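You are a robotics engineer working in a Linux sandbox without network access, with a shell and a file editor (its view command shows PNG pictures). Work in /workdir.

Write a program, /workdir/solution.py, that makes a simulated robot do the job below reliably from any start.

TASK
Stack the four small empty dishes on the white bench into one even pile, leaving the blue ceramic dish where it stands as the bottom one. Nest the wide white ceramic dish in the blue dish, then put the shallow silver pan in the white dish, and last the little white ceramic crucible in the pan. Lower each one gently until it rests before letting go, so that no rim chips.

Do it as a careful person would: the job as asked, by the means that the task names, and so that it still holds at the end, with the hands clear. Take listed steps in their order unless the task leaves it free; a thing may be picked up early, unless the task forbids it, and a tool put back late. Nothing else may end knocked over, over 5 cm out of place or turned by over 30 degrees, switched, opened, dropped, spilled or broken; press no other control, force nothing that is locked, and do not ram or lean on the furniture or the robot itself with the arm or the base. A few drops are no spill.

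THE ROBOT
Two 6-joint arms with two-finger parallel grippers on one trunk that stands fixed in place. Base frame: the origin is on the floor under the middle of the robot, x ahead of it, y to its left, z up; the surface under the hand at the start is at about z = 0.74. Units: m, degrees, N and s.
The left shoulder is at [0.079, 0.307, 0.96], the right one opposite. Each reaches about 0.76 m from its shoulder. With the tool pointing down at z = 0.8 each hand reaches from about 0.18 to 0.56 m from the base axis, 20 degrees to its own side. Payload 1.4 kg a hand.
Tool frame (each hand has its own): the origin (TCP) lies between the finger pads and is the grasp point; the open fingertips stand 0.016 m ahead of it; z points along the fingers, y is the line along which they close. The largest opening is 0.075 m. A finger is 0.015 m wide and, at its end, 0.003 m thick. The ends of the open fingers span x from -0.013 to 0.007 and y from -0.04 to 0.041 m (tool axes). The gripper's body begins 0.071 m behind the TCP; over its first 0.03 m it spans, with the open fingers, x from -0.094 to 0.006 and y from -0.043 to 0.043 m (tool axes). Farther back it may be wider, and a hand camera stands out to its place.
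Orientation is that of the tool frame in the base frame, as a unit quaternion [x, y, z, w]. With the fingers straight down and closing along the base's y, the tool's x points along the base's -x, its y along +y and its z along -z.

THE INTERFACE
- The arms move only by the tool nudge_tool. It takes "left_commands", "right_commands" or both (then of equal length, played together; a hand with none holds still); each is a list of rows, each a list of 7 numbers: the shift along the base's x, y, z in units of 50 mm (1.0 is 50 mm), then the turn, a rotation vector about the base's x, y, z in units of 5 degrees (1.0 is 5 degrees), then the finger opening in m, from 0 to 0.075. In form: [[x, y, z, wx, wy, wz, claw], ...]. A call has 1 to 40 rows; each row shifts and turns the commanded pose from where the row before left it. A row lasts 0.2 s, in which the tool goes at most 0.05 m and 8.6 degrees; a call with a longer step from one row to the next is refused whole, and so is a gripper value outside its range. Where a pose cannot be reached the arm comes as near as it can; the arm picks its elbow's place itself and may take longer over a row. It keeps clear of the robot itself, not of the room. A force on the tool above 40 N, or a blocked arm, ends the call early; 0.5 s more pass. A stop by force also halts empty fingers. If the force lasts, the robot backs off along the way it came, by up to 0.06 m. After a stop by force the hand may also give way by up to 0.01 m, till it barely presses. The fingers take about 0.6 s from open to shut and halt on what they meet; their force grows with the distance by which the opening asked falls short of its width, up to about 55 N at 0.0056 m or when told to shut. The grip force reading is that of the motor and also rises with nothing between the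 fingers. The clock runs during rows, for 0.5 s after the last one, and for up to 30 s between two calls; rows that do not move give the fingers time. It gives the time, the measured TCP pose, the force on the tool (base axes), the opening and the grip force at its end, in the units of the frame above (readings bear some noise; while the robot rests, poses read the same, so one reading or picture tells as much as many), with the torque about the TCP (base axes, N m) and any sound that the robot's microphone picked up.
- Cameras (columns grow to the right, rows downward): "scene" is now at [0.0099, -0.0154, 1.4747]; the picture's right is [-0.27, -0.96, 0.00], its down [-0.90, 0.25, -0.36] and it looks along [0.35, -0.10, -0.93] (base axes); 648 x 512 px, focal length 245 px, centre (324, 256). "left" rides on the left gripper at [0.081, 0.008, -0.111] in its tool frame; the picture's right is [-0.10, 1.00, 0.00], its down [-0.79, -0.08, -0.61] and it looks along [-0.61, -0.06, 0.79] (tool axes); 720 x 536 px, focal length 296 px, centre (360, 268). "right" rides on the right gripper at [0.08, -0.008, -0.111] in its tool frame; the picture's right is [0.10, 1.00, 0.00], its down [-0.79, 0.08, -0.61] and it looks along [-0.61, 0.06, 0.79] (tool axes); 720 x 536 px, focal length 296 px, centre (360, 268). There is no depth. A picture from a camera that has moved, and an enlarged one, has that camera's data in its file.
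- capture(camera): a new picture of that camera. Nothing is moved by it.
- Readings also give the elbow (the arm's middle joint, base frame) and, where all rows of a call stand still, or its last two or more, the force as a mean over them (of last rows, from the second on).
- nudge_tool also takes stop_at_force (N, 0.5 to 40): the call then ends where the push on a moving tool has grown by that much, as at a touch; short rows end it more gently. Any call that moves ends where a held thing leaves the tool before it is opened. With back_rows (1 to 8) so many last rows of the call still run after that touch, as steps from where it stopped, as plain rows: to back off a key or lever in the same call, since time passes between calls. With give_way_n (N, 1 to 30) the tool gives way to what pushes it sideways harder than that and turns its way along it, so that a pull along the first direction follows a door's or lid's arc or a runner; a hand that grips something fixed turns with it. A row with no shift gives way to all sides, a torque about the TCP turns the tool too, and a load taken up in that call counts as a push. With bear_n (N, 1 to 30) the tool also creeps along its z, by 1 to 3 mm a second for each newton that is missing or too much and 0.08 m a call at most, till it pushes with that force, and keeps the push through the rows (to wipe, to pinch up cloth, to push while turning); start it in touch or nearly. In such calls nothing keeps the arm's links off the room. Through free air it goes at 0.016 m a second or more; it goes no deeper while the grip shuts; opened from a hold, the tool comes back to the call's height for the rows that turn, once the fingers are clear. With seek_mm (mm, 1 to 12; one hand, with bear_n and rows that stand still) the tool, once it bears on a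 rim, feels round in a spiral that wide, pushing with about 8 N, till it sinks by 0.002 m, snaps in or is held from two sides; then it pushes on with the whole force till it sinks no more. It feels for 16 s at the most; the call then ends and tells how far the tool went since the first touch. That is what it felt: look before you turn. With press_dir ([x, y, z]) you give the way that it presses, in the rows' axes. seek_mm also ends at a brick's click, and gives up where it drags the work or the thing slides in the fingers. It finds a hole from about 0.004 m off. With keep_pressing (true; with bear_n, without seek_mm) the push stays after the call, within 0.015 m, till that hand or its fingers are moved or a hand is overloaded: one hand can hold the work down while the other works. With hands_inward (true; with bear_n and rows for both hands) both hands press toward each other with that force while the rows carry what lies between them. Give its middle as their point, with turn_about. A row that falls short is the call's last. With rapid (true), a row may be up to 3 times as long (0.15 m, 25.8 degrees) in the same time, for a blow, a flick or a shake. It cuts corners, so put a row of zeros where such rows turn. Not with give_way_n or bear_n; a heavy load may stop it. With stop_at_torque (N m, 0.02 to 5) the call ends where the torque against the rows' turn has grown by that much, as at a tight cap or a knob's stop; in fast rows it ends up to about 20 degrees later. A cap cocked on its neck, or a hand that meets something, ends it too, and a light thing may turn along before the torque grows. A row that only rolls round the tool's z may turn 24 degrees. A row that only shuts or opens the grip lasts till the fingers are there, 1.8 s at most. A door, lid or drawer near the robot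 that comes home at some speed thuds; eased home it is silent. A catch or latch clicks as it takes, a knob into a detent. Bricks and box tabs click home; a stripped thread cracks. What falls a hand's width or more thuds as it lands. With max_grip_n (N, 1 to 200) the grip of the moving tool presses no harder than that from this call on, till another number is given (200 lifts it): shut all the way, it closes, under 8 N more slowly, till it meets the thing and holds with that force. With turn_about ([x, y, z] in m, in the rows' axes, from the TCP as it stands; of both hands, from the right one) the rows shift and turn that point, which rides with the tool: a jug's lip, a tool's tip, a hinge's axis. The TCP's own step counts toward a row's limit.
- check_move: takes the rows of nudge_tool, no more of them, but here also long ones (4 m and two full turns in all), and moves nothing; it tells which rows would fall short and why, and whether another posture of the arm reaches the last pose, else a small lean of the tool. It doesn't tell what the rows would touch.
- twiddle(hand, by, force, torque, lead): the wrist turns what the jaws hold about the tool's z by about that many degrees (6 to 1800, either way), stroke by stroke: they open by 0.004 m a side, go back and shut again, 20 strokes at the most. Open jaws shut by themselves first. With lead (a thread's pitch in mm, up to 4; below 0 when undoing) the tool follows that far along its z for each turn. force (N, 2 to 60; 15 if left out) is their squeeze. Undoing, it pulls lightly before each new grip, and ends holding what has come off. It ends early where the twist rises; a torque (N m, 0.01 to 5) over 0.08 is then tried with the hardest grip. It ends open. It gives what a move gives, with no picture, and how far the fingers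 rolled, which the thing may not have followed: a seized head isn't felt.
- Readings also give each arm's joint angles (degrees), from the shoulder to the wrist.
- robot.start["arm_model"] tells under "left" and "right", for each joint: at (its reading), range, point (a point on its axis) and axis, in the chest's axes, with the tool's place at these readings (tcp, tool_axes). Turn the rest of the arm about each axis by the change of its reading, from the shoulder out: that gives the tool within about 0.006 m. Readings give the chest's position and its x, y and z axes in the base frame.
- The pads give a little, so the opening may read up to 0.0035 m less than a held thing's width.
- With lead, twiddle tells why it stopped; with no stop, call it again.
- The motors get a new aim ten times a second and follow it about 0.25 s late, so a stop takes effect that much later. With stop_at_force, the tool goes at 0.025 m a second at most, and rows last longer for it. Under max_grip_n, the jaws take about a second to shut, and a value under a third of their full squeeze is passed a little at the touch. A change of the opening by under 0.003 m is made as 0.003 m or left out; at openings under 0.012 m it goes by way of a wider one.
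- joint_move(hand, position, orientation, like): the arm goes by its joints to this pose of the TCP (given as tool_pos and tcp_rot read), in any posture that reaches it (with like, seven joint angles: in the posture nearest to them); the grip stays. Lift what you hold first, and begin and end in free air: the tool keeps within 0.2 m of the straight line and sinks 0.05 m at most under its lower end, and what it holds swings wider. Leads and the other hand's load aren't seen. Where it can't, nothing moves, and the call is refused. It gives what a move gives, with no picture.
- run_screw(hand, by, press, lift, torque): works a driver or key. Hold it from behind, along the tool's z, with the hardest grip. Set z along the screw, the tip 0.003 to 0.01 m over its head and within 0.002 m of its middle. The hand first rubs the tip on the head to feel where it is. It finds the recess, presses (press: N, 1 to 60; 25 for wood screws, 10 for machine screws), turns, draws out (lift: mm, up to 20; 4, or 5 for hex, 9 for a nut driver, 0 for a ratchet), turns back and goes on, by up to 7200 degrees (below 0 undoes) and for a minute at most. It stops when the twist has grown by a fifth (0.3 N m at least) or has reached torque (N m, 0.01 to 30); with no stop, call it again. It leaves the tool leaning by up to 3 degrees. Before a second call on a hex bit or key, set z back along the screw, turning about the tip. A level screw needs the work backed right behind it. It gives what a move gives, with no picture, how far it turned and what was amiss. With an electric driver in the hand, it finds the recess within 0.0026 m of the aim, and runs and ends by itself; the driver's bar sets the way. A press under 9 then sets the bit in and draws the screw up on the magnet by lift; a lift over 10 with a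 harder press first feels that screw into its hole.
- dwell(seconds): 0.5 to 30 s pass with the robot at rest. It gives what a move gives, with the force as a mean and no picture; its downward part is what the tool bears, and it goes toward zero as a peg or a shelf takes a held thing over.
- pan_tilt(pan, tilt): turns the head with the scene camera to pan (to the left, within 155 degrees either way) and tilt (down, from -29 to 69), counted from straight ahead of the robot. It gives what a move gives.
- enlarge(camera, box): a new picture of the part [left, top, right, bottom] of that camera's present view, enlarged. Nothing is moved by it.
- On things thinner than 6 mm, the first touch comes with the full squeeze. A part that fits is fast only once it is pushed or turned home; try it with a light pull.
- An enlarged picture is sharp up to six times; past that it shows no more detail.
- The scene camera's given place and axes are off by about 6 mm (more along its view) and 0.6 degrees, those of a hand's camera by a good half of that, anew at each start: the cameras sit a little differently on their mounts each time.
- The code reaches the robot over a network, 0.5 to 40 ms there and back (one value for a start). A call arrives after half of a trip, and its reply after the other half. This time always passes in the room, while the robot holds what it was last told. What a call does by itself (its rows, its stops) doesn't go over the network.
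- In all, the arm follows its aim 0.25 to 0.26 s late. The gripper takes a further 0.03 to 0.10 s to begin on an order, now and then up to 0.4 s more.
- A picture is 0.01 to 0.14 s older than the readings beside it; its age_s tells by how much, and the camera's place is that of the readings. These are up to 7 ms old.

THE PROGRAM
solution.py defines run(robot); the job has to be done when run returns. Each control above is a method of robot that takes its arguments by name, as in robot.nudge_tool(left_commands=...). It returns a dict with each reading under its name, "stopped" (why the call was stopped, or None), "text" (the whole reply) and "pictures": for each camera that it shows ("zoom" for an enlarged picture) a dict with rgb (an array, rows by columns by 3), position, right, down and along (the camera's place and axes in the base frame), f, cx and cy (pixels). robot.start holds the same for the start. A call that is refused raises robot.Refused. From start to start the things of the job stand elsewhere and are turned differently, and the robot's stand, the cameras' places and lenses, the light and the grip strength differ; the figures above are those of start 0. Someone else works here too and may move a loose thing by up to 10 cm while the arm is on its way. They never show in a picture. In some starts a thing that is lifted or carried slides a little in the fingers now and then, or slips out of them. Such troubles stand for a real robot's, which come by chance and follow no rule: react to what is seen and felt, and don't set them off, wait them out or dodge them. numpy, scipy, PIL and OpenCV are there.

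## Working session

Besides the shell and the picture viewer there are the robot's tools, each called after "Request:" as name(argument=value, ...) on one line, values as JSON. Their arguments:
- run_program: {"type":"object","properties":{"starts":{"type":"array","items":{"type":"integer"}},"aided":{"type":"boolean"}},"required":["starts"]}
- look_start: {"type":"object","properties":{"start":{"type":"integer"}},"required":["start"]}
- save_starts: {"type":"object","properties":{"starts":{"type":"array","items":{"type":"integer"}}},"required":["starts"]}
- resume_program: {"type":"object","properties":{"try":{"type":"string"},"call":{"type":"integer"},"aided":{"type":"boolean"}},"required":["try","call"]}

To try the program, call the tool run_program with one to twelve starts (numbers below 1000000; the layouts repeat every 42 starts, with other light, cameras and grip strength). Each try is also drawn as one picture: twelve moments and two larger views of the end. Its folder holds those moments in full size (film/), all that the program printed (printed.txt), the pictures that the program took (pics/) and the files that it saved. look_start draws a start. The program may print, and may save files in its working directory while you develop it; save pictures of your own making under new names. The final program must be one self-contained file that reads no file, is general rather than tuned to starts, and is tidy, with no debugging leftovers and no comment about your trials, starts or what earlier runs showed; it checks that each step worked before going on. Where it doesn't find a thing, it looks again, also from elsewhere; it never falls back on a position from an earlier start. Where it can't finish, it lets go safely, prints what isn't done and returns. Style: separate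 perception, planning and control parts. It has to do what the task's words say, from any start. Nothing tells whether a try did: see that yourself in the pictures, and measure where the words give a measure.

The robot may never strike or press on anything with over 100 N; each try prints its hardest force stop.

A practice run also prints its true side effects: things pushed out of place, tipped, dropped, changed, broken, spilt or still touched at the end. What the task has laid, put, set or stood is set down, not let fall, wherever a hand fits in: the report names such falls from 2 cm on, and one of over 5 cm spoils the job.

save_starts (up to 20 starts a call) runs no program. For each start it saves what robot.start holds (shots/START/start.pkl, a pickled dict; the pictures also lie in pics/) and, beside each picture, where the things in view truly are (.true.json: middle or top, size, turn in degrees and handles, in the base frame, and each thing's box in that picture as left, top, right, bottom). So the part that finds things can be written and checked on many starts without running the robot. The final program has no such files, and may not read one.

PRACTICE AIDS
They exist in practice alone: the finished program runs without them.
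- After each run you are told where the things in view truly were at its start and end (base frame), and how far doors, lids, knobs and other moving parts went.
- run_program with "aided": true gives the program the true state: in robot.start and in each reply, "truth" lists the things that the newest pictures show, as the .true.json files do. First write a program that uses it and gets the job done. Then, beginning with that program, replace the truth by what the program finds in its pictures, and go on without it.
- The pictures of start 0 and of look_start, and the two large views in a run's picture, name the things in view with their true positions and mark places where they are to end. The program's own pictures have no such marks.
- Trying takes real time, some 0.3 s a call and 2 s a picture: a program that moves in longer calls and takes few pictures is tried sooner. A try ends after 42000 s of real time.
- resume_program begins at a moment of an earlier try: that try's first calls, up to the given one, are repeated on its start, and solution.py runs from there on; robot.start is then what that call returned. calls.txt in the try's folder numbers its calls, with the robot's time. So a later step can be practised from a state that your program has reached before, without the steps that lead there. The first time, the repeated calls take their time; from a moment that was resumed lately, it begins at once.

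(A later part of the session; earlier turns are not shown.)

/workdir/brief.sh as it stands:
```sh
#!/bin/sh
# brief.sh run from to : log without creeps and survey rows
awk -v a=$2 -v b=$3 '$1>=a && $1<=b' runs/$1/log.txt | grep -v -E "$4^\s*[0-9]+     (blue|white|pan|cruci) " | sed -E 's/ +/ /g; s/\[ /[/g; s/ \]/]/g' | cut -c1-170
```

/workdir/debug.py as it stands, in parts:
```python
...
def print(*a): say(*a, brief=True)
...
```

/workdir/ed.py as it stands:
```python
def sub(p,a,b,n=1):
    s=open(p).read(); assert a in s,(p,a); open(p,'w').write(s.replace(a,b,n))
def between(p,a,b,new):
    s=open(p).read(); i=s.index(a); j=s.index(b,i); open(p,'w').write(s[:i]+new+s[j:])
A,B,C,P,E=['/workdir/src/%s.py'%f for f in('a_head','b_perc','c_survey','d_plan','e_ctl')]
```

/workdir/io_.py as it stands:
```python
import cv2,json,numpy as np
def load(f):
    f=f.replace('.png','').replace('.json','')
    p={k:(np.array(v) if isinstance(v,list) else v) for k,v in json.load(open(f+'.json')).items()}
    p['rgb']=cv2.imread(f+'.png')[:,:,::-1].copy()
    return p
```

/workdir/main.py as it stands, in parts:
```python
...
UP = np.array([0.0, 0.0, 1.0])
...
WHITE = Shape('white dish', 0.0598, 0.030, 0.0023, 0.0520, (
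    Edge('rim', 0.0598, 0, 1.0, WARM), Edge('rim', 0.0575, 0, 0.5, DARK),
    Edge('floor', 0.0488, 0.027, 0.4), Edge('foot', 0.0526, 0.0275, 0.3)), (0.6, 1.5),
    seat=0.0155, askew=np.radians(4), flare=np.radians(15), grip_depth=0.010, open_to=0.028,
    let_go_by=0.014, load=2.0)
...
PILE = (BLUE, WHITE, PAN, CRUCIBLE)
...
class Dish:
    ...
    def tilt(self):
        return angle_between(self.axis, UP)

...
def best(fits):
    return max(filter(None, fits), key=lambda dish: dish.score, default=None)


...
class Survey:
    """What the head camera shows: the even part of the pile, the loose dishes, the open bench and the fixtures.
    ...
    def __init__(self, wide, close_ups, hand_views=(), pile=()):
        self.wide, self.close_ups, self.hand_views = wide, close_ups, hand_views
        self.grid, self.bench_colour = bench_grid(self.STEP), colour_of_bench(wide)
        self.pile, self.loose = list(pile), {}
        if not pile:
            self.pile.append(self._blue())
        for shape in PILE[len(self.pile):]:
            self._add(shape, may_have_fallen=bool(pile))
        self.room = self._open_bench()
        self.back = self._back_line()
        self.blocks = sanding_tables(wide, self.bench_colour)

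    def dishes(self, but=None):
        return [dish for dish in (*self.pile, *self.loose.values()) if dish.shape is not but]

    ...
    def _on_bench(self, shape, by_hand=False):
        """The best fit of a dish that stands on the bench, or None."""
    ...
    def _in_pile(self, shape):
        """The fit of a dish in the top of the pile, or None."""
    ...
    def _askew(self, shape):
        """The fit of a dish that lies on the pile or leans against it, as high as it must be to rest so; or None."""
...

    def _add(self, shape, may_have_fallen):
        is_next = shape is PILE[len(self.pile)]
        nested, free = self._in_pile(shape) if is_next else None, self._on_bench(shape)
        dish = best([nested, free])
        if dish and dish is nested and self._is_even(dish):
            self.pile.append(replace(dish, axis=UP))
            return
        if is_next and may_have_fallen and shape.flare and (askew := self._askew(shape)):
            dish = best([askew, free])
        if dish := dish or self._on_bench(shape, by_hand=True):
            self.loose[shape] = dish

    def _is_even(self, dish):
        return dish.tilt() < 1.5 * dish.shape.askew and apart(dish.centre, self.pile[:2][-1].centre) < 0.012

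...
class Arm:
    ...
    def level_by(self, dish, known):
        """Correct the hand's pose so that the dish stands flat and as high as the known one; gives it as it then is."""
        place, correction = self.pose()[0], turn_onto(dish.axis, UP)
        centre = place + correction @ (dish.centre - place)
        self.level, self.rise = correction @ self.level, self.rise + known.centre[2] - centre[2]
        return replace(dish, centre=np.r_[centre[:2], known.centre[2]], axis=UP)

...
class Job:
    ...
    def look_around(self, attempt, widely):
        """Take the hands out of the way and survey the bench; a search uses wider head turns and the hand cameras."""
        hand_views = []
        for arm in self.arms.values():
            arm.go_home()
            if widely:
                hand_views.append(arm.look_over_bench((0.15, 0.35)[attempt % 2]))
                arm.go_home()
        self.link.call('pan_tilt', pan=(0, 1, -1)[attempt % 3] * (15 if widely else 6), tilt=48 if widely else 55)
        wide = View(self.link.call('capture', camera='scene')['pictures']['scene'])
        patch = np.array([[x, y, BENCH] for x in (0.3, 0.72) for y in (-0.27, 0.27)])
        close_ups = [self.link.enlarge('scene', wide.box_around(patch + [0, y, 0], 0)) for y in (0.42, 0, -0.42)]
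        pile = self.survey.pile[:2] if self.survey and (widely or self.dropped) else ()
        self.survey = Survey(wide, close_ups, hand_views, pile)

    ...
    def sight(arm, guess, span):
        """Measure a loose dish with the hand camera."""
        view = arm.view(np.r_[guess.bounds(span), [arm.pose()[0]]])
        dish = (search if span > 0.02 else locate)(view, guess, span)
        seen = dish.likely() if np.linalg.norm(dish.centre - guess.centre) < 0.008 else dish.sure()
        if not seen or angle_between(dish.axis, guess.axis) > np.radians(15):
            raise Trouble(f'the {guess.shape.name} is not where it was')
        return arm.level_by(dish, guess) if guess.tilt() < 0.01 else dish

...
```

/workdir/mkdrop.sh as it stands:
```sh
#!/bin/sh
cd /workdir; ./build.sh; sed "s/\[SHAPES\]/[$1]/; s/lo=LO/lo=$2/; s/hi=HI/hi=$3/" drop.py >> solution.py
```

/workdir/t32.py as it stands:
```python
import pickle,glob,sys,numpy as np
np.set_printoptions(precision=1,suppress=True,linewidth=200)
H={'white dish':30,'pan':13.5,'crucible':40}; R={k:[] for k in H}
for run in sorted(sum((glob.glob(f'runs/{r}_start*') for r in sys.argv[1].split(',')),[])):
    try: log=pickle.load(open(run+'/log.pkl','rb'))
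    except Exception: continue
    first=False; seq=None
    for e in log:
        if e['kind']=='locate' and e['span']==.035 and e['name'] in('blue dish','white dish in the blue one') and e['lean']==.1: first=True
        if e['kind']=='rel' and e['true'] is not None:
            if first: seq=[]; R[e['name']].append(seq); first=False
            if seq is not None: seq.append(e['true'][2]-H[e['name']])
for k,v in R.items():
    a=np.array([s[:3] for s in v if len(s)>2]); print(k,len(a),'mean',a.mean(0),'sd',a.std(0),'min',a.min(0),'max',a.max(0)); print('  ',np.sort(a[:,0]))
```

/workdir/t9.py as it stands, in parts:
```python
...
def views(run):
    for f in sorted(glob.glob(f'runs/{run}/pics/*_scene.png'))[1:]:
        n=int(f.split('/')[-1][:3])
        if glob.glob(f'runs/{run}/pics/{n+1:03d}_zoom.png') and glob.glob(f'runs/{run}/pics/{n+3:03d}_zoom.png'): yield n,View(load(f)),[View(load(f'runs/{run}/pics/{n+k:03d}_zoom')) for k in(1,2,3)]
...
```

Request:
run_program(starts=[8,10,19,4,15,2], aided=true)

```text
start 8: the program ran to its end; ended at 306 s after 184 calls; force stops 0; side effects: none; picture: runs/031_start8/film.png
truly, at the start (base frame, m): etching dish middle [0.544, -0.044, 0.755], turned -9.0 degrees; rinsing dish middle [0.586, -0.269, 0.76], turned 87.0 degrees; weighing pan middle [0.489, -0.516, 0.748], turned -143.0 degrees; crucible middle [0.444, 0.117, 0.76], turned -107.0 degrees; lower grip lever middle [0.692, -0.281, 0.872], turned to 0.0 degrees (shut 0.0, open 55.0); sanding disc middle [0.735, 0.395, 0.965], turned to 0.0 degrees (shut 0.0, open 360.0); upper grip lever middle [0.692, -0.478, 0.922], turned to 0.0 degrees (shut 0.0, open 55.0); upper left grip jaw middle [0.738, -0.364, 0.995], slid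 to 0.0 (shut 0.0, open 0.003); upper right grip jaw middle [0.738, -0.395, 0.995], slid to 0.0 (shut 0.0, open 0.003)
truly, at the end (base frame, m): etching dish middle [0.586, -0.269, 0.78], turned -11.0 degrees; rinsing dish middle [0.586, -0.269, 0.76], turned 87.0 degrees; weighing pan middle [0.586, -0.269, 0.777], turned -142.0 degrees; crucible middle [0.585, -0.27, 0.793], turned -131.0 degrees
truly, parts that move: lower grip lever turns from 0 (shut) to 55 (open) degrees: 0 at the start, 0 to 0 on the way, 0 at the end; sanding disc turns from 0 (shut) to 360 (open) degrees: 0 at the start, 0 to 0 on the way, 0 at the end; upper grip lever turns from 0 (shut) to 55 (open) degrees: 0 at the start, 0 to 0 on the way, 0 at the end; upper left grip jaw slides from 0 (shut) to 3 (open) mm: 0 at the start, 0 to 0 on the way, 0 at the end; upper right grip jaw slides from 0 (shut) to 3 (open) mm: 0 at the start, 0 to 0 on the way, 0 at the end; lower right grip jaw slides from 0 (shut) to 3 (open) mm: 0 at the start, 0 to 0 on the way, 0 at the end; lower left grip jaw slides from 0 (shut) to 3 (open) mm: 0 at the start, 0 to 0 on the way, 0 at the end; belt tension lever turns from 0 (shut) to 40 (open) degrees: -0 at the start, -0 to -0 on the way, -0 at the end
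 26 DROP white dish 16 18 T[ 598. -173.  777.] foot 0.732 tilt 28 blue [ 585. -270.  780.]
 27 Looking again: the right arm stopped: the held thing left.
 89 DROP pan 15 16 T[ 588. -320.  803.] foot 0.795 tilt 1 blue [ 586. -269.  780.]
 90 Looking again: the right arm stopped: the held thing left.
184 The four dishes are in one even pile.
184 END off [ 0  0 15] [0 0 4] [-1 -1 33]

start 10: the program ran to its end; ended at 319 s after 193 calls; force stops 0; side effects: none; picture: runs/031_start10/film.png
truly, at the start (base frame, m): etching dish middle [0.495, -0.037, 0.755], turned 4.0 degrees; rinsing dish middle [0.521, -0.249, 0.76], turned -87.0 degrees; weighing pan middle [0.451, -0.429, 0.748], turned -66.0 degrees; crucible middle [0.465, 0.102, 0.76], turned -62.0 degrees; lower grip lever middle [0.642, -0.231, 0.872], turned to 0.0 degrees (shut 0.0, open 55.0); sanding disc middle [0.685, 0.445, 0.965], turned to 0.0 degrees (shut 0.0, open 360.0); upper grip lever middle [0.642, -0.428, 0.922], turned to 0.0 degrees (shut 0.0, open 55.0); upper left grip jaw middle [0.688, -0.314, 0.995], slid to 0.0 (shut 0.0, open 0.003); upper right grip jaw middle [0.688, -0.345, 0.995], slid to 0.0 (shut 0.0, open 0.003); lower left grip jaw middle [0.688, -0.314, 0.859], slid to 0.0 (shut 0.0, open 0.003); lower right grip jaw middle [0.688, -0.345, 0.859], slid to 0.0 (shut 0.0, open 0.003); belt sander power switch middle [0.72, 0.445, 0.799], turned to -0.0 degrees (shut 0.0, open 24.0)
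truly, at the end (base frame, m): etching dish middle [0.521, -0.25, 0.78], turned -14.0 degrees; rinsing dish middle [0.521, -0.25, 0.76], turned -87.0 degrees; weighing pan middle [0.523, -0.25, 0.776], turned -56.0 degrees; crucible middle [0.521, -0.249, 0.792], turned -68.0 degrees
truly, parts that move: lower grip lever turns from 0 (shut) to 55 (open) degrees: 0 at the start, 0 to 0 on the way, 0 at the end; sanding disc turns from 0 (shut) to 360 (open) degrees: 0 at the start, 0 to 0 on the way, 0 at the end; upper grip lever turns from 0 (shut) to 55 (open) degrees: 0 at the start, 0 to 0 on the way, 0 at the end; upper left grip jaw slides from 0 (shut) to 3 (open) mm: 0 at the start, 0 to 0 on the way, 0 at the end; upper right grip jaw slides from 0 (shut) to 3 (open) mm: 0 at the start, 0 to 0 on the way, 0 at the end; lower left grip jaw slides from 0 (shut) to 3 (open) mm: 0 at the start, 0 to 0 on the way, 0 at the end; lower right grip jaw slides from 0 (shut) to 3 (open) mm: 0 at the start, 0 to 0 on the way, 0 at the end; belt sander power switch turns from 0 (shut) to 24 (open) degrees: -0 at the start, -0 to -0 on the way, -0 at the end
 26 DROP white dish 14 19 T[ 517. -158.  779.] foot 0.731 tilt 31 blue [ 521. -249.  780.]
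 27 Looking again: the right arm stopped: the held thing left.
 88 DROP pan 8 12 T[ 506. -354.  748.] foot 0.74 tilt 0 blue [ 521. -250.  780.]
 89 Looking again: the right arm stopped: the held thing left.
149 Looking again: the crucible is not where it was.
193 The four dishes are in one even pile.
193 END off [ 0  0 15] [2 0 3] [ 0  1 32]

start 19: the program ran to its end; ended at 441 s after 258 calls; force stops 0; side effects: none; picture: runs/031_start19/film.png
truly, at the start (base frame, m): etching dish middle [0.548, 0.207, 0.755], turned -11.0 degrees; rinsing dish middle [0.53, 0.04, 0.76], turned 63.0 degrees; weighing pan middle [0.62, -0.235, 0.748], turned -58.0 degrees; crucible middle [0.533, 0.31, 0.76], turned 3.0 degrees
truly, at the end (base frame, m): etching dish middle [0.533, 0.045, 0.784], turned -39.0 degrees; rinsing dish middle [0.531, 0.044, 0.76], turned 65.0 degrees; weighing pan middle [0.533, 0.043, 0.78], turned -46.0 degrees; crucible middle [0.527, 0.042, 0.796], turned -22.0 degrees
truly, parts that move: sanding disc turns from 0 (shut) to 360 (open) degrees: 0 at the start, 0 to 0 on the way, 0 at the end; belt sander power switch turns from 0 (shut) to 24 (open) degrees: -0 at the start, -0 to -0 on the way, -0 at the end; belt tension lever turns from 0 (shut) to 40 (open) degrees: -0 at the start, -0 to -0 on the way, -0 at the end; lower grip lever turns from 0 (shut) to 55 (open) degrees: 0 at the start, 0 to 0 on the way, 0 at the end; lower left grip jaw slides from 0 (shut) to 3 (open) mm: 0 at the start, 0 to 0 on the way, 0 at the end; upper grip lever turns from 0 (shut) to 55 (open) degrees: 0 at the start, 0 to 0 on the way, 0 at the end; lower right grip jaw slides from 0 (shut) to 3 (open) mm: 0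 at the start, 0 to 0 on the way, 0 at the end; upper right grip jaw slides from 0 (shut) to 3 (open) mm: 0 at the start, 0 to 0 on the way, 0 at the end
 28 DROP white dish 9 11 T[532.  47. 787.] foot 0.735 tilt 31 blue [530.  39. 780.]
 29 Looking again: the left arm stopped: the held thing left.
 55 DROP pan 23 24 T[535.  40. 781.] foot 0.747 tilt 25 blue [530.  39. 780.]
 56 Looking again: the right arm stopped: the held thing left.
129 Looking again: the pan does not go down into its seat.
136 Looking again: the blue dish is not in sight.
247 Looking again: the white dish does not show in the pile.
258 The four dishes are in one even pile.
258 END off [ 2  1 19] [ 2 -1  7] [-4 -2 36]

start 4: the program ran to its end; ended at 300 s after 194 calls; force stops 0; side effects: none; picture: runs/031_start4/film.png
truly, at the start (base frame, m): etching dish middle [0.494, -0.036, 0.755], turned -64.0 degrees; rinsing dish middle [0.58, -0.218, 0.76], turned -174.0 degrees; weighing pan middle [0.524, -0.5, 0.748], turned -172.0 degrees; crucible middle [0.435, 0.142, 0.76], turned 148.0 degrees; upper grip lever middle [0.642, -0.378, 0.922], turned to 0.0 degrees (shut 0.0, open 55.0); upper right grip jaw middle [0.688, -0.295, 0.995], slid to 0.0 (shut 0.0, open 0.003); upper left grip jaw middle [0.688, -0.264, 0.995], slid to 0.0 (shut 0.0, open 0.003); lower grip lever middle [0.642, -0.181, 0.872], turned to 0.0 degrees (shut 0.0, open 55.0); lower right grip jaw middle [0.688, -0.295, 0.859], slid to 0.0 (shut 0.0, open 0.003); lower left grip jaw middle [0.688, -0.264, 0.859], slid to 0.0 (shut 0.0, open 0.003); sanding disc middle [0.685, 0.495, 0.965], turned to 0.0 degrees (shut 0.0, open 360.0); test speed dial middle [0.558, -0.706, 0.852],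 turned to 120.0 degrees (shut 0.0, open 240.0); belt tension lever middle [0.742, 0.305, 0.944], turned to -0.0 degrees (shut 0.0, open 40.0); crosshead middle [0.692, -0.285, 1.219], slid to -0.0 (shut 0.0, open 0.28)
truly, at the end (base frame, m): etching dish middle [0.58, -0.22, 0.78], turned -66.0 degrees; rinsing dish middle [0.58, -0.22, 0.76], turned -174.0 degrees; weighing pan middle [0.582, -0.219, 0.777], turned -113.0 degrees; crucible middle [0.581, -0.219, 0.793], turned 136.0 degrees; crosshead down button middle [0.562, -0.693, 0.998], slid to -0.0 (shut 0.0, open 0.004); crosshead up button middle [0.562, -0.693, 1.04], slid to -0.0 (shut 0.0, open 0.004); tensile test button middle [0.562, -0.693, 0.945], slid to -0.0 (shut 0.0, open 0.004); upper grip lever middle [0.642, -0.378, 0.922], turned to 0.0 degrees (shut 0.0, open 55.0)
truly, parts that move: upper grip lever turns from 0 (shut) to 55 (open) degrees: 0 at the start, 0 to 0 on the way, 0 at the end; upper right grip jaw slides from 0 (shut) to 3 (open) mm: 0 at the start, 0 to 0 on the way, 0 at the end; upper left grip jaw slides from 0 (shut) to 3 (open) mm: 0 at the start, 0 to 0 on the way, 0 at the end; lower grip lever turns from 0 (shut) to 55 (open) degrees: 0 at the start, 0 to 0 on the way, 0 at the end; lower right grip jaw slides from 0 (shut) to 3 (open) mm: 0 at the start, 0 to 0 on the way, 0 at the end; lower left grip jaw slides from 0 (shut) to 3 (open) mm: 0 at the start, 0 to 0 on the way, 0 at the end; sanding disc turns from 0 (shut) to 360 (open) degrees: 0 at the start, 0 to 0 on the way, 0 at the end; test speed dial turns from 0 (shut) to 240 (open) degrees: 120 at the start, 120 to 120 on the way, 120 at the end
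 27 DROP white dish 17 21 T[ 560. -178.  796.] foot 0.781 tilt 0 blue [ 580. -219.  780.]
 28 Looking again: the right arm stopped: the held thing left.
 91 DROP pan 13 18 T[ 569. -312.  773.] foot 0.726 tilt 44 blue [ 580. -220.  780.]
 92 Looking again: the right arm stopped: the held thing left.
194 The four dishes are in one even pile.
194 END off [ 0  0 15] [2 1 4] [ 1  1 33]

start 15: the program ran to its end; ended at 283 s after 171 calls; force stops 0; side effects: weighing pan was let fall 4 cm into its place; picture: runs/031_start15/film.png
truly, at the start (base frame, m): etching dish middle [0.507, -0.066, 0.755], turned 65.0 degrees; rinsing dish middle [0.557, -0.248, 0.76], turned 159.0 degrees; weighing pan middle [0.49, -0.443, 0.748], turned -156.0 degrees; crucible middle [0.478, 0.104, 0.76], turned -77.0 degrees; upper grip lever middle [0.642, -0.428, 0.922], turned to 0.0 degrees (shut 0.0, open 55.0); lower grip lever middle [0.642, -0.231, 0.872], turned to 0.0 degrees (shut 0.0, open 55.0); sanding disc middle [0.685, 0.445, 0.965], turned to 0.0 degrees (shut 0.0, open 360.0); upper left grip jaw middle [0.688, -0.314, 0.995], slid to 0.0 (shut 0.0, open 0.003); upper right grip jaw middle [0.688, -0.345, 0.995], slid to 0.0 (shut 0.0, open 0.003); lower left grip jaw middle [0.688, -0.314, 0.859], slid to 0.0 (shut 0.0, open 0.003); lower right grip jaw middle [0.688, -0.345, 0.859], slid to 0.0 (shut 0.0, open 0.003); belt sander power switch middle [0.72, 0.445, 0.799], turned to -0.0 degrees (shut 0.0, open 24.0)
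truly, at the end (base frame, m): etching dish middle [0.557, -0.248, 0.781], turned 62.0 degrees; rinsing dish middle [0.557, -0.248, 0.76], turned 159.0 degrees; weighing pan middle [0.557, -0.248, 0.777], turned -167.0 degrees; crucible middle [0.558, -0.249, 0.793], turned -73.0 degrees
truly, parts that move: upper grip lever turns from 0 (shut) to 55 (open) degrees: 0 at the start, 0 to 0 on the way, 0 at the end; lower grip lever turns from 0 (shut) to 55 (open) degrees: 0 at the start, 0 to 0 on the way, 0 at the end; sanding disc turns from 0 (shut) to 360 (open) degrees: 0 at the start, 0 to 0 on the way, 0 at the end; upper left grip jaw slides from 0 (shut) to 3 (open) mm: 0 at the start, 0 to 0 on the way, 0 at the end; upper right grip jaw slides from 0 (shut) to 3 (open) mm: 0 at the start, 0 to 0 on the way, 0 at the end; lower left grip jaw slides from 0 (shut) to 3 (open) mm: 0 at the start, 0 to 0 on the way, 0 at the end; lower right grip jaw slides from 0 (shut) to 3 (open) mm: 0 at the start, 0 to 0 on the way, 0 at the end; belt sander power switch turns from 0 (shut) to 24 (open) degrees: -0 at the start, -0 to -0 on the way, -0 at the end
 26 DROP white dish 11 16 T[ 498. -167.  777.] foot 0.726 tilt 27 blue [ 557. -248.  780.]
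 27 Looking again: the right arm stopped: the held thing left.
 80 Looking again: the pan is not where it was.
101 DROP pan 11 15 T[ 553. -250.  777.] foot 0.768 tilt 1 blue [ 557. -248.  780.]
102 Looking again: the right arm stopped: the held thing left.
171 The four dishes are in one even pile.
171 END off [ 0  0 16] [0 0 4] [ 1 -1 33]

start 2: the program ran to its end; ended at 289 s after 177 calls; force stops 0; side effects: weighing pan was let fall 5 cm into its place; picture: runs/031_start2/film.png
truly, at the start (base frame, m): etching dish middle [0.578, 0.11, 0.755], turned -131.0 degrees; rinsing dish middle [0.527, -0.07, 0.76], turned -138.0 degrees; weighing pan middle [0.511, -0.269, 0.748], turned 180.0 degrees; crucible middle [0.615, 0.252, 0.76], turned -129.0 degrees; lower grip lever middle [0.692, -0.181, 0.872], turned to 0.0 degrees (shut 0.0, open 55.0)
truly, at the end (base frame, m): etching dish middle [0.526, -0.07, 0.78], turned -160.0 degrees; rinsing dish middle [0.526, -0.07, 0.76], turned -138.0 degrees; weighing pan middle [0.526, -0.07, 0.776], turned -168.0 degrees; crucible middle [0.526, -0.069, 0.792], turned -137.0 degrees
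truly, parts that move: lower grip lever turns from 0 (shut) to 55 (open) degrees: 0 at the start, 0 to 0 on the way, 0 at the end; sanding disc turns from 0 (shut) to 360 (open) degrees: 0 at the start, 0 to 0 on the way, 0 at the end; belt tension lever turns from 0 (shut) to 40 (open) degrees: -0 at the start, -0 to -0 on the way, -0 at the end; belt sander power switch turns from 0 (shut) to 24 (open) degrees: -0 at the start, -0 to -0 on the way, -0 at the end; lower left grip jaw slides from 0 (shut) to 3 (open) mm: 0 at the start, 0 to 0 on the way, 0 at the end; lower right grip jaw slides from 0 (shut) to 3 (open) mm: 0 at the start, 0 to 0 on the way, 0 at the end; upper left grip jaw slides from 0 (shut) to 3 (open) mm: 0 at the start, 0 to 0 on the way, 0 at the end; upper right grip jaw slides from 0 (shut) to 3 (open) mm: 0 at the start, 0 to 0 on the way, 0 at the end
 27 DROP white dish 10 13 T[571.  10. 779.] foot 0.727 tilt 30 blue [526. -70. 780.]
 28 Looking again: the left arm stopped: the held thing left.
 94 DROP pan 15 19 T[532. -66. 776.] foot 0.766 tilt 2 blue [526. -70. 780.]
 95 Looking again: the right arm stopped: the held thing left.
177 The four dishes are in one even pile.
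177 END off [ 0  0 15] [0 0 3] [ 0  1 32]
```

```bash
cd /workdir; grep -E "SURVEY|PLAN|DROP|Looking|RELEASE|^ *[0-9]+     (blue|white|pan|cruci)" runs/031_start19/log.txt | sed -E 's/ +/ /g; s/\[ /[/g' | cut -c1-130; ./brief.sh 031_start19 29 36 'creep|travel|'
```

```text
 7 SURVEY pile 1
 7 blue 0.65 [527.3 43.3 780. ] 0.0 T[530. 40. 760.] foot 0.74 tilt 0
 7 white 0.56 [544. 209.7 770. ] 0.0 T[548. 207. 755.] foot 0.74 tilt 0
 7 pan 0.59 [619.6 -230.5 753.5] 0.0 T[620. -235. 748.] foot 0.74 tilt 0
 7 cruci 0.67 [528.7 312.6 780. ] 0.0 T[533. 310. 760.] foot 0.74 tilt 0
 7 PLAN white dish left 0.94 [0. 15.] [0. -12.] 
 28 DROP white dish 9 11 T[532. 47. 787.] foot 0.735 tilt 31 blue [530. 39. 780.]
 29 Looking again: the left arm stopped: the held thing left.
 36 SURVEY pile 2
 36 blue 0.65 [527.3 43.3 780. ] 0.0 T[530. 39. 760.] foot 0.74 tilt 0
 36 white 0.48 [516.8 42.4 795.5] 0.0 T[532. 47. 787.] foot 0.735 tilt 31
 36 pan 0.61 [619.7 -230.6 753.5] 0.0 T[620. -235. 748.] foot 0.74 tilt 0
 36 cruci 0.67 [528.7 312.4 780. ] 0.0 T[533. 310. 760.] foot 0.74 tilt 0
 36 PLAN pan right 0.93 [0. -19.] [0. 24.] 
 55 DROP pan 23 24 T[535. 40. 781.] foot 0.747 tilt 25 blue [530. 39. 780.]
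 56 Looking again: the right arm stopped: the held thing left.
 63 SURVEY pile 2
 63 blue 0.65 [527.3 43.3 780. ] 0.0 T[530. 39. 760.] foot 0.74 tilt 0
 63 white 0.48 [516.8 42.4 795.5] 0.0 T[531. 46. 787.] foot 0.74 tilt 25
 63 pan 0.56 [522.4 39.8 800.9] 25.9 T[535. 40. 781.] foot 0.747 tilt 25
 63 cruci 0.66 [528.7 312.4 780. ] 0.0 T[533. 310. 760.] foot 0.74 tilt 0
 63 PLAN pan left 0.04 [0. -19.] [-60. -36.] 
126 RELEASE pan T[506. -105. 748.] foot 0.739 tilt 1
129 Looking again: the pan does not go down into its seat.
136 Looking again: the blue dish is not in sight.
147 SURVEY pile 2
147 blue 0.65 [527.3 43.3 780. ] 0.0 T[532. 44. 760.] foot 0.74 tilt 0
147 white 0.48 [516.8 42.4 795.5] 0.0 T[533. 45. 785.] foot 0.756 tilt 12
147 pan 0.58 [506.1 -102.2 753.5] 0.0 T[506. -105. 748.] foot 0.74 tilt 0
147 cruci 0.68 [529.1 311.5 780. ] 0.0 T[533. 310. 760.] foot 0.74 tilt 0
147 PLAN pan right 0.74 [0. -19.] [0. 24.] 
180 RELEASE pan T[533. 42. 785.] foot 0.769 tilt 10
200 SURVEY pile 3
200 blue 0.00 [522.8 44.6 780. ] 0.0 T[531. 44. 760.] foot 0.74 tilt 0
200 white 0.58 [526.9 46. 795.5] 0.0 T[533. 45. 785.] foot 0.754 tilt 13
200 pan 0.56 [533.4 47.1 784. ] 0.0 T[533. 44. 780.] foot 0.762 tilt 13
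200 cruci 0.67 [528.5 312.4 780. ] 0.0 T[533. 310. 760.] foot 0.74 tilt 0
200 PLAN crucible left 0.85 [-28. 0.] [24. 0.] 
237 RELEASE crucible T[528. 43. 796.] foot 0.77 tilt 13
247 SURVEY pile 1
247 blue 0.00 [522.9 44.7 780. ] 0.0 T[531. 44. 760.] foot 0.74 tilt 0
247 white 0.55 [535.3 48.9 795.5] 3.7 T[533. 45. 784.] foot 0.754 tilt 13
247 Looking again: the white dish does not show in the pile.
258 SURVEY pile 4
258 blue 0.00 [522.9 44.7 780. ] 0.0 T[531. 44. 760.] foot 0.74 tilt 0
258 white 0.59 [527.2 44.8 795.5] 0.0 T[533. 45. 784.] foot 0.754 tilt 13
258 pan 0.57 [533.3 45.8 784. ] 0.0 T[533. 43. 780.] foot 0.762 tilt 13
258 cruci 0.71 [522.2 41.4 812.5] 0.0 T[527. 42. 796.] foot 0.77 tilt 13
 29 Looking again: the left arm stopped: the held thing left.
 36 fit white 0.48 [522.4 42.9 787.4] moved [-4.8 -0.4 -8.1] tilt [1.1 -0.5] T[532. 47. 787.] foot 0.735 tilt 31
 36 fit pan 0.33 [515.4 32.8 785.8] moved [-1.3 -9.7 1.8] tilt [-0.5 0.2] T[620. -235. 748.] foot 0.74 tilt 0
 36 SURVEY pile 2
 36 PLAN pan right 0.93 [0. -19.] [0. 24.] 
```

View /workdir/runs/031_start19/film.png

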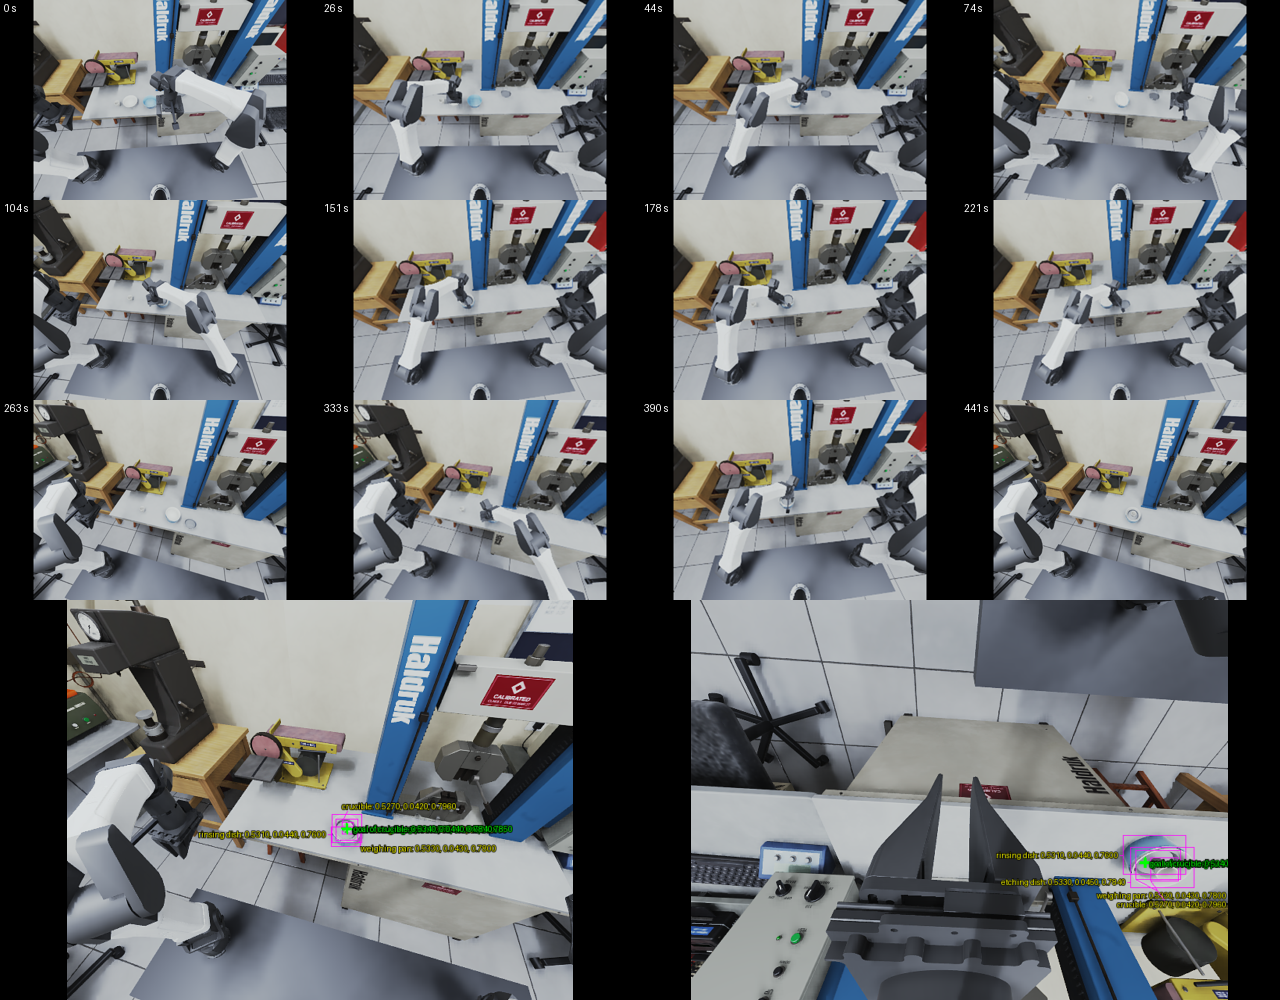

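```bash
cd /workdir; cat > /tmp/e.py <<'EOF'
from ed import *
between(C,"    def _add(self, shape, may_have_fallen):","    def _is_even",'''    def _add(self, shape, after_fall):
        """Find a dish. A white dish that has fallen can wedge at a slant too small to see, so it counts as loose."""
        is_next = shape is PILE[len(self.pile)]
        nested = self._in_pile(shape) if is_next else None
        dish = best([nested, self._on_bench(shape)]) or self._on_bench(shape, by_hand=True)
        askew = self._askew(shape) if after_fall and is_next and shape.flare else None
        if askew and (not dish or askew.score > dish.score + (0.02 if dish is nested else -0.02)):
            dish = askew
        if dish and dish is nested and self._is_even(dish) and not (after_fall and shape is WHITE):
            self.pile.append(replace(dish, axis=UP))
        elif dish:
            self.loose[shape] = dish

''')
sub(C,"may_have_fallen=bool(pile)","after_fall=bool(pile)")
sub(E,"        pile = self.survey.pile[:2] if self.survey and (widely or self.dropped) else ()\n        self.survey = Survey(wide, close_ups, hand_views, pile)","        self.survey = Survey(wide, close_ups, hand_views, self.survey.pile[:2] if self.dropped else ())")
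sub(E,"return arm.level_by(dish, guess) if guess.tilt() < 0.01 else dish","return dish if guess.tilt() else arm.level_by(dish, guess)")
EOF
PYTHONPATH=/workdir python3 /tmp/e.py; ./mkdrop.sh "WHITE, PAN" -2 0; awk 'length>120{print FILENAME": "FNR": "length}' main.py; python3 t32.py 031
cat > t34.py <<'EOF'
from t9 import *
np.set_printoptions(precision=0,suppress=True)
vs=list(views(sys.argv[1])); S0=Survey(*vs[0][1:])
for n,w,cs in vs[1:]:
    S=Survey(w,cs,(),S0.pile); print(n,len(S.pile),[(d.shape.name[:3],round(float(d.score),2),d.centre*1000,round(np.degrees(d.tilt()))) for d in S.dishes()[1:]])
EOF
OMP_NUM_THREADS=1 python3 t34.py 031_start19 | sed 's/array//g'
```

```text
white dish 5 mean [19.8 20.   8.2] sd [5.1 1.8 0.4] min [13. 18.  8.] max [27. 23.  9.]
   [13. 16. 19. 24. 27.]
pan 5 mean [18.6 14.3  3.5] sd [8.2 9.3 8. ] min [  5.2  -2.7 -11.7] max [27.2 22.2  9.3]
   [ 5.2 13.2 23.2 24.2 27.2]
crucible 6 mean [25.8 19.2  8. ] sd [6.4 1.5 2.6] min [16. 17.  3.] max [35. 21. 11.]
   [16. 21. 25. 26. 32. 35.]
40 1 [('whi', 0.56, ([531.,  44., 795.]), 30), ('pan', 0.61, ([ 620., -231.,  754.]), 0), ('cru', 0.67, ([529., 312., 780.]), 0)]
72 1 [('whi', 0.66, ([529.,  44., 798.]), 25), ('cru', 0.66, ([529., 312., 780.]), 0)]
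155 1 [('whi', 0.59, ([524.,  46., 805.]), 12), ('pan', 0.57, ([ 505., -101.,  754.]), 0), ('cru', 0.69, ([529., 312., 780.]), 0)]
167 1 [('whi', 0.59, ([524.,  45., 805.]), 12), ('pan', 0.58, ([ 506., -102.,  754.]), 0), ('cru', 0.68, ([529., 311., 780.]), 0)]
224 1 [('whi', 0.7, ([524.,  46., 805.]), 13), ('cru', 0.67, ([529., 312., 780.]), 0)]
274 1 [('whi', 0.71, ([524.,  46., 805.]), 13)]
285 1 [('whi', 0.71, ([524.,  45., 805.]), 13)]
```

Request:
run_program(starts=[19,26,12,35,29,21], aided=true)

```text
start 19: the program ran to its end; ended at 466 s after 231 calls; force stops 0; side effects: none; picture: runs/032_start19/film.png
truly, at the start (base frame, m): etching dish middle [0.548, 0.207, 0.755], turned -11.0 degrees; rinsing dish middle [0.53, 0.04, 0.76], turned 63.0 degrees; weighing pan middle [0.62, -0.235, 0.748], turned -58.0 degrees; crucible middle [0.533, 0.31, 0.76], turned 3.0 degrees
truly, at the end (base frame, m): etching dish middle [0.53, 0.04, 0.782], turned -24.0 degrees; rinsing dish middle [0.53, 0.04, 0.76], turned 63.0 degrees; weighing pan middle [0.533, 0.039, 0.778], turned -46.0 degrees; crucible middle [0.529, 0.04, 0.795], turned 11.0 degrees
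truly, parts that move: sanding disc turns from 0 (shut) to 360 (open) degrees: 0 at the start, 0 to 0 on the way, 0 at the end; belt sander power switch turns from 0 (shut) to 24 (open) degrees: -0 at the start, -0 to -0 on the way, -0 at the end; belt tension lever turns from 0 (shut) to 40 (open) degrees: -0 at the start, -0 to -0 on the way, -0 at the end; lower grip lever turns from 0 (shut) to 55 (open) degrees: 0 at the start, 0 to 0 on the way, 0 at the end; lower left grip jaw slides from 0 (shut) to 3 (open) mm: 0 at the start, 0 to 0 on the way, 0 at the end; upper grip lever turns from 0 (shut) to 55 (open) degrees: 0 at the start, 0 to 0 on the way, 0 at the end; lower right grip jaw slides from 0 (shut) to 3 (open) mm: 0 at the start, 0 to 0 on the way, 0 at the end; upper right grip jaw slides from 0 (shut) to 3 (open) mm: 0 at the start, 0 to 0 on the way, 0 at the end
 22 Looking again: the left arm stopped: stopped in row 7 (left hand): the held thing left the tool; the commanded pose is now the measured one.
 42 DROP white dish 11 11 T[524.  23. 832.] foot 0.815 tilt 1 blue [530.  40. 780.]
 59 Looking again: the left arm stopped: the held thing left.
 79 Looking again: the left arm stopped: stopped in row 1 (left hand): the held thing left the tool; the commanded pose is now the measured one.
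148 DROP pan 22 23 T[532.  39. 778.] foot 0.77 tilt 0 blue [530.  40. 780.]
149 Looking again: the right arm stopped: the held thing left.
170 Looking again: no hand can take the pan to the pile.
179 Looking again: the crucible is not where it was.
185 Looking again: no hand can take the pan to the pile.
190 Looking again: no hand can take the pan to the pile.
231 The four dishes are in one even pile.
231 END off [ 0  0 17] [ 3 -1  5] [-1  0 35]

start 26: the program ran to its end; ended at 337 s after 201 calls; force stops 0; side effects: none; picture: runs/032_start26/film.png
truly, at the start (base frame, m): etching dish middle [0.589, 0.206, 0.755], turned -81.0 degrees; rinsing dish middle [0.523, 0.002, 0.76], turned 94.0 degrees; weighing pan middle [0.555, -0.208, 0.748], turned -90.0 degrees; crucible middle [0.398, 0.339, 0.76], turned -133.0 degrees; lower grip lever middle [0.642, -0.231, 0.872], turned to 0.0 degrees (shut 0.0, open 55.0); upper left grip jaw middle [0.688, -0.314, 0.995], slid to 0.0 (shut 0.0, open 0.003); sanding disc middle [0.685, 0.445, 0.965], turned to 0.0 degrees (shut 0.0, open 360.0); upper right grip jaw middle [0.688, -0.345, 0.995], slid to 0.0 (shut 0.0, open 0.003)
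truly, at the end (base frame, m): etching dish middle [0.521, 0.003, 0.78], turned -81.0 degrees; rinsing dish middle [0.521, 0.003, 0.76], turned 94.0 degrees; weighing pan middle [0.523, 0.003, 0.776], turned -57.0 degrees; crucible middle [0.522, 0.003, 0.793], turned -110.0 degrees
truly, parts that move: lower grip lever turns from 0 (shut) to 55 (open) degrees: 0 at the start, 0 to 0 on the way, 0 at the end; upper left grip jaw slides from 0 (shut) to 3 (open) mm: 0 at the start, 0 to 0 on the way, 0 at the end; sanding disc turns from 0 (shut) to 360 (open) degrees: 0 at the start, 0 to 0 on the way, 0 at the end; upper right grip jaw slides from 0 (shut) to 3 (open) mm: 0 at the start, 0 to 0 on the way, 0 at the end; belt tension lever turns from 0 (shut) to 40 (open) degrees: -0 at the start, -0 to -0 on the way, -0 at the end; belt sander power switch turns from 0 (shut) to 24 (open) degrees: -0 at the start, -0 to -0 on the way, -0 at the end; lower left grip jaw slides from 0 (shut) to 3 (open) mm: 0 at the start, 0 to 0 on the way, 0 at the end; lower right grip jaw slides from 0 (shut) to 3 (open) mm: 0 at the start, 0 to 0 on the way, 0 at the end
 26 DROP white dish 13 15 T[521.   8. 787.] foot 0.732 tilt 30 blue [523.   2. 780.]
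 27 Looking again: the left arm stopped: the held thing left.
 93 DROP pan 22 24 T[510.  15. 790.] foot 0.762 tilt 20 blue [522.   3. 780.]
 94 Looking again: the right arm stopped: the held thing left.
201 The four dishes are in one even pile.
201 END off [ 0  0 15] [2 0 3] [ 1  0 33]

start 12: the program ran to its end; ended at 545 s after 235 calls; force stops 0; side effects: weighing pan was let fall 4 cm into its place; picture: runs/032_start12/film.png
truly, at the start (base frame, m): etching dish middle [0.533, -0.018, 0.755], turned -25.0 degrees; rinsing dish middle [0.435, -0.263, 0.76], turned -75.0 degrees; weighing pan middle [0.433, -0.461, 0.748], turned -57.0 degrees; crucible middle [0.494, 0.22, 0.76], turned -39.0 degrees; upper grip lever middle [0.642, -0.378, 0.922], turned to 0.0 degrees (shut 0.0, open 55.0); lower grip lever middle [0.642, -0.181, 0.872], turned to 0.0 degrees (shut 0.0, open 55.0); upper right grip jaw middle [0.688, -0.295, 0.995], slid to 0.0 (shut 0.0, open 0.003); sanding disc middle [0.685, 0.495, 0.965], turned to 0.0 degrees (shut 0.0, open 360.0); upper left grip jaw middle [0.688, -0.264, 0.995], slid to 0.0 (shut 0.0, open 0.003); lower right grip jaw middle [0.688, -0.295, 0.859], slid to 0.0 (shut 0.0, open 0.003); lower left grip jaw middle [0.688, -0.264, 0.859], slid to 0.0 (shut 0.0, open 0.003); belt tension lever middle [0.742, 0.305, 0.944], turned to -0.0 degrees (shut 0.0, open 40.0)
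truly, at the end (base frame, m): etching dish middle [0.434, -0.263, 0.779], turned -52.0 degrees; rinsing dish middle [0.434, -0.263, 0.76], turned -75.0 degrees; weighing pan middle [0.444, -0.339, 0.778], turned -36.0 degrees; crucible middle [0.494, 0.22, 0.76], turned -39.0 degrees; crosshead down button middle [0.562, -0.693, 0.998], slid to -0.0 (shut 0.0, open 0.004); crosshead up button middle [0.562, -0.693, 1.04], slid to -0.0 (shut 0.0, open 0.004); tensile test button middle [0.562, -0.693, 0.945], slid to -0.0 (shut 0.0, open 0.004)
truly, parts that move: upper grip lever turns from 0 (shut) to 55 (open) degrees: 0 at the start, 0 to 0 on the way, 0 at the end; lower grip lever turns from 0 (shut) to 55 (open) degrees: 0 at the start, 0 to 0 on the way, 0 at the end; upper right grip jaw slides from 0 (shut) to 3 (open) mm: 0 at the start, 0 to 0 on the way, 0 at the end; sanding disc turns from 0 (shut) to 360 (open) degrees: 0 at the start, 0 to 0 on the way, 0 at the end; upper left grip jaw slides from 0 (shut) to 3 (open) mm: 0 at the start, 0 to 0 on the way, 0 at the end; lower right grip jaw slides from 0 (shut) to 3 (open) mm: 0 at the start, 0 to 0 on the way, 0 at the end; lower left grip jaw slides from 0 (shut) to 3 (open) mm: 0 at the start, 0 to 0 on the way, 0 at the end; belt tension lever turns from 0 (shut) to 40 (open) degrees: -0 at the start, -0 to -0 on the way, -0 at the end
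 22 Looking again: the right arm stopped: stopped in row 7 (right hand): the held thing left the tool; the commanded pose is now the measured one.
 45 DROP white dish 21 21 T[ 409. -248.  830.] foot 0.812 tilt 2 blue [ 435. -263.  780.]
 63 Looking again: the right arm stopped: the held thing left.
126 DROP pan 10 12 T[ 444. -339.  778.] foot 0.72 tilt 60 blue [ 434. -263.  780.]
127 Looking again: the right arm stopped: the held thing left.
133 Looking again: the pan does not show anywhere.
144 Looking again: the pan does not show anywhere.
157 Looking again: the hand does not get over the pan.
163 Looking again: the pan does not show anywhere.
175 Looking again: the pan does not show anywhere.
188 Looking again: the pan is not where it was.
194 Looking again: the pan does not show anywhere.
205 Looking again: the pan does not show anywhere.
216 Looking again: the pan does not show anywhere.
229 Looking again: the pan is not where it was.
235 Not done, not in the pile: pan, crucible.
235 END off [ 0  0 14] [ 10 -76   5] [ 60 483   0]

start 35: the program ran to its end; ended at 390 s after 236 calls; force stops 0; side effects: none; picture: runs/032_start35/film.png
truly, at the start (base frame, m): etching dish middle [0.503, 0.17, 0.755], turned -21.0 degrees; rinsing dish middle [0.491, -0.046, 0.76], turned 18.0 degrees; weighing pan middle [0.492, -0.275, 0.748], turned -102.0 degrees; crucible middle [0.537, 0.308, 0.76], turned 88.0 degrees; lower grip lever middle [0.692, -0.281, 0.872], turned to 0.0 degrees (shut 0.0, open 55.0)
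truly, at the end (base frame, m): etching dish middle [0.491, -0.046, 0.78], turned -38.0 degrees; rinsing dish middle [0.491, -0.046, 0.76], turned 18.0 degrees; weighing pan middle [0.493, -0.046, 0.777], turned -98.0 degrees; crucible middle [0.491, -0.045, 0.793], turned 87.0 degrees
truly, parts that move: lower grip lever turns from 0 (shut) to 55 (open) degrees: 0 at the start, 0 to 0 on the way, 0 at the end; sanding disc turns from 0 (shut) to 360 (open) degrees: 0 at the start, 0 to 0 on the way, 0 at the end; belt sander power switch turns from 0 (shut) to 24 (open) degrees: -0 at the start, -0 to -0 on the way, -0 at the end; belt tension lever turns from 0 (shut) to 40 (open) degrees: -0 at the start, -0 to -0 on the way, -0 at the end; lower left grip jaw slides from 0 (shut) to 3 (open) mm: 0 at the start, 0 to 0 on the way, 0 at the end; upper grip lever turns from 0 (shut) to 55 (open) degrees: 0 at the start, 0 to 0 on the way, 0 at the end; lower right grip jaw slides from 0 (shut) to 3 (open) mm: 0 at the start, 0 to 0 on the way, 0 at the end; upper right grip jaw slides from 0 (shut) to 3 (open) mm: 0 at the start, 0 to 0 on the way, 0 at the end
 27 DROP white dish 19 19 T[477. -71. 825.] foot 0.805 tilt 3 blue [491. -46. 780.]
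 41 Looking again: the left arm stopped: the held thing left.
107 DROP pan 17 17 T[493. -50. 839.] foot 0.826 tilt 7 blue [491. -46. 780.]
124 Looking again: the right arm stopped: the held thing left.
236 The four dishes are in one even pile.
236 END off [ 0  0 15] [2 0 4] [ 0  1 33]

start 29: the program ran to its end; ended at 486 s after 237 calls; force stops 0; side effects: weighing pan was let fall 3 cm into its place; picture: runs/032_start29/film.png
truly, at the start (base frame, m): etching dish middle [0.573, 0.271, 0.755], turned 21.0 degrees; rinsing dish middle [0.604, 0.059, 0.76], turned 90.0 degrees; weighing pan middle [0.496, -0.088, 0.748], turned -22.0 degrees; crucible middle [0.517, 0.464, 0.76], turned -119.0 degrees
truly, at the end (base frame, m): etching dish middle [0.607, 0.059, 0.779], turned 13.0 degrees; rinsing dish middle [0.607, 0.059, 0.76], turned 90.0 degrees; weighing pan middle [0.605, 0.053, 0.775], turned -6.0 degrees; crucible middle [0.517, 0.464, 0.76], turned -119.0 degrees
truly, parts that move: sanding disc turns from 0 (shut) to 360 (open) degrees: 0 at the start, 0 to 0 on the way, 0 at the end; belt sander power switch turns from 0 (shut) to 24 (open) degrees: -0 at the start, -0 to -0 on the way, -0 at the end; belt tension lever turns from 0 (shut) to 40 (open) degrees: -0 at the start, -0 to -0 on the way, -0 at the end; lower grip lever turns from 0 (shut) to 55 (open) degrees: 0 at the start, 0 to 0 on the way, 0 at the end; lower left grip jaw slides from 0 (shut) to 3 (open) mm: 0 at the start, 0 to 0 on the way, 0 at the end; upper left grip jaw slides from 0 (shut) to 3 (open) mm: 0 at the start, 0 to 0 on the way, 0 at the end; lower right grip jaw slides from 0 (shut) to 3 (open) mm: 0 at the start,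 0 to 0 on the way, 0 at the end; upper right grip jaw slides from 0 (shut) to 3 (open) mm: 0 at the start, 0 to 0 on the way, 0 at the end
 28 DROP white dish 14 15 T[608.  61. 786.] foot 0.747 tilt 17 blue [605.  59. 780.]
 29 Looking again: the left arm stopped: the held thing left.
125 DROP pan 12 13 T[600.  45. 788.] foot 0.762 tilt 21 blue [603.  60. 780.]
126 Looking again: the left arm stopped: the held thing left.
133 Looking again: no hand can take the pan to the pile.
138 Looking again: no hand can take the pan to the pile.
143 Looking again: no hand can take the pan to the pile.
148 Looking again: no hand can take the pan to the pile.
153 Looking again: no hand can take the pan to the pile.
158 Looking again: no hand can take the pan to the pile.
163 Looking again: no hand can take the pan to the pile.
168 Looking again: no hand can take the pan to the pile.
199 Looking again: the pan is not where it was.
215 Looking again: something holds up the left hand.
230 Looking again: something holds up the left hand.
237 Not done, not in the pile: pan, crucible.
237 END off [ 0  0 14] [-2 -6  2] [-90 405   0]

start 21: the program ran to its end; ended at 340 s after 214 calls; force stops 0; side effects: none; picture: runs/032_start21/film.png
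truly, at the start (base frame, m): etching dish middle [0.494, 0.019, 0.755], turned 123.0 degrees; rinsing dish middle [0.469, -0.165, 0.76], turned -33.0 degrees; weighing pan middle [0.472, -0.324, 0.748], turned 133.0 degrees; crucible middle [0.473, 0.18, 0.76], turned -20.0 degrees; lower grip lever middle [0.592, -0.281, 0.872], turned to 0.0 degrees (shut 0.0, open 55.0); sanding disc middle [0.635, 0.395, 0.965], turned to 0.0 degrees (shut 0.0, open 360.0); upper left grip jaw middle [0.638, -0.364, 0.995], slid to 0.0 (shut 0.0, open 0.003); upper right grip jaw middle [0.638, -0.395, 0.995], slid to 0.0 (shut 0.0, open 0.003); upper grip lever middle [0.592, -0.478, 0.922], turned to 0.0 degrees (shut 0.0, open 55.0); crosshead middle [0.642, -0.385, 1.219], slid to -0.0 (shut 0.0, open 0.28); belt tension lever middle [0.692, 0.205, 0.944], turned to -0.0 degrees (shut 0.0, open 40.0)
truly, at the end (base frame, m): etching dish middle [0.469, -0.166, 0.782], turned 112.0 degrees; rinsing dish middle [0.469, -0.166, 0.76], turned -33.0 degrees; weighing pan middle [0.47, -0.166, 0.778], turned 178.0 degrees; crucible middle [0.471, -0.163, 0.795], turned -68.0 degrees; upper grip lever middle [0.592, -0.478, 0.922], turned to 0.0 degrees (shut 0.0, open 55.0); sanding disc middle [0.635, 0.395, 0.965], turned to 0.0 degrees (shut 0.0, open 360.0); upper right grip jaw middle [0.638, -0.395, 0.995], slid to 0.0 (shut 0.0, open 0.003); upper left grip jaw middle [0.638, -0.364, 0.995], slid to 0.0 (shut 0.0, open 0.003); lower grip lever middle [0.592, -0.281, 0.872], turned to 0.0 degrees (shut 0.0, open 55.0)
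truly, parts that move: lower grip lever turns from 0 (shut) to 55 (open) degrees: 0 at the start, 0 to 0 on the way, 0 at the end; sanding disc turns from 0 (shut) to 360 (open) degrees: 0 at the start, 0 to 0 on the way, 0 at the end; upper left grip jaw slides from 0 (shut) to 3 (open) mm: 0 at the start, 0 to 0 on the way, 0 at the end; upper right grip jaw slides from 0 (shut) to 3 (open) mm: 0 at the start, 0 to 0 on the way, 0 at the end; upper grip lever turns from 0 (shut) to 55 (open) degrees: 0 at the start, 0 to 0 on the way, 0 at the end; crosshead slides from 0 (shut) to 280 (open) mm: -0 at the start, -0 to -0 on the way, -0 at the end; belt tension lever turns from 0 (shut) to 40 (open) degrees: -0 at the start, -0 to -0 on the way, -0 at the end; lower right grip jaw slides from 0 (shut) to 3 (open) mm: 0 at the start, 0 to 0 on the way, 0 at the end
 27 DROP white dish 17 18 T[ 448. -148.  796.] foot 0.781 tilt 0 blue [ 469. -165.  780.]
 28 Looking again: the right arm stopped: the held thing left.
 86 DROP pan 11 11 T[ 459. -155.  837.] foot 0.828 tilt 2 blue [ 469. -165.  780.]
103 Looking again: the right arm stopped: the held thing left.
214 The four dishes are in one even pile.
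214 END off [ 0  0 17] [1 0 5] [ 2  3 35]
```

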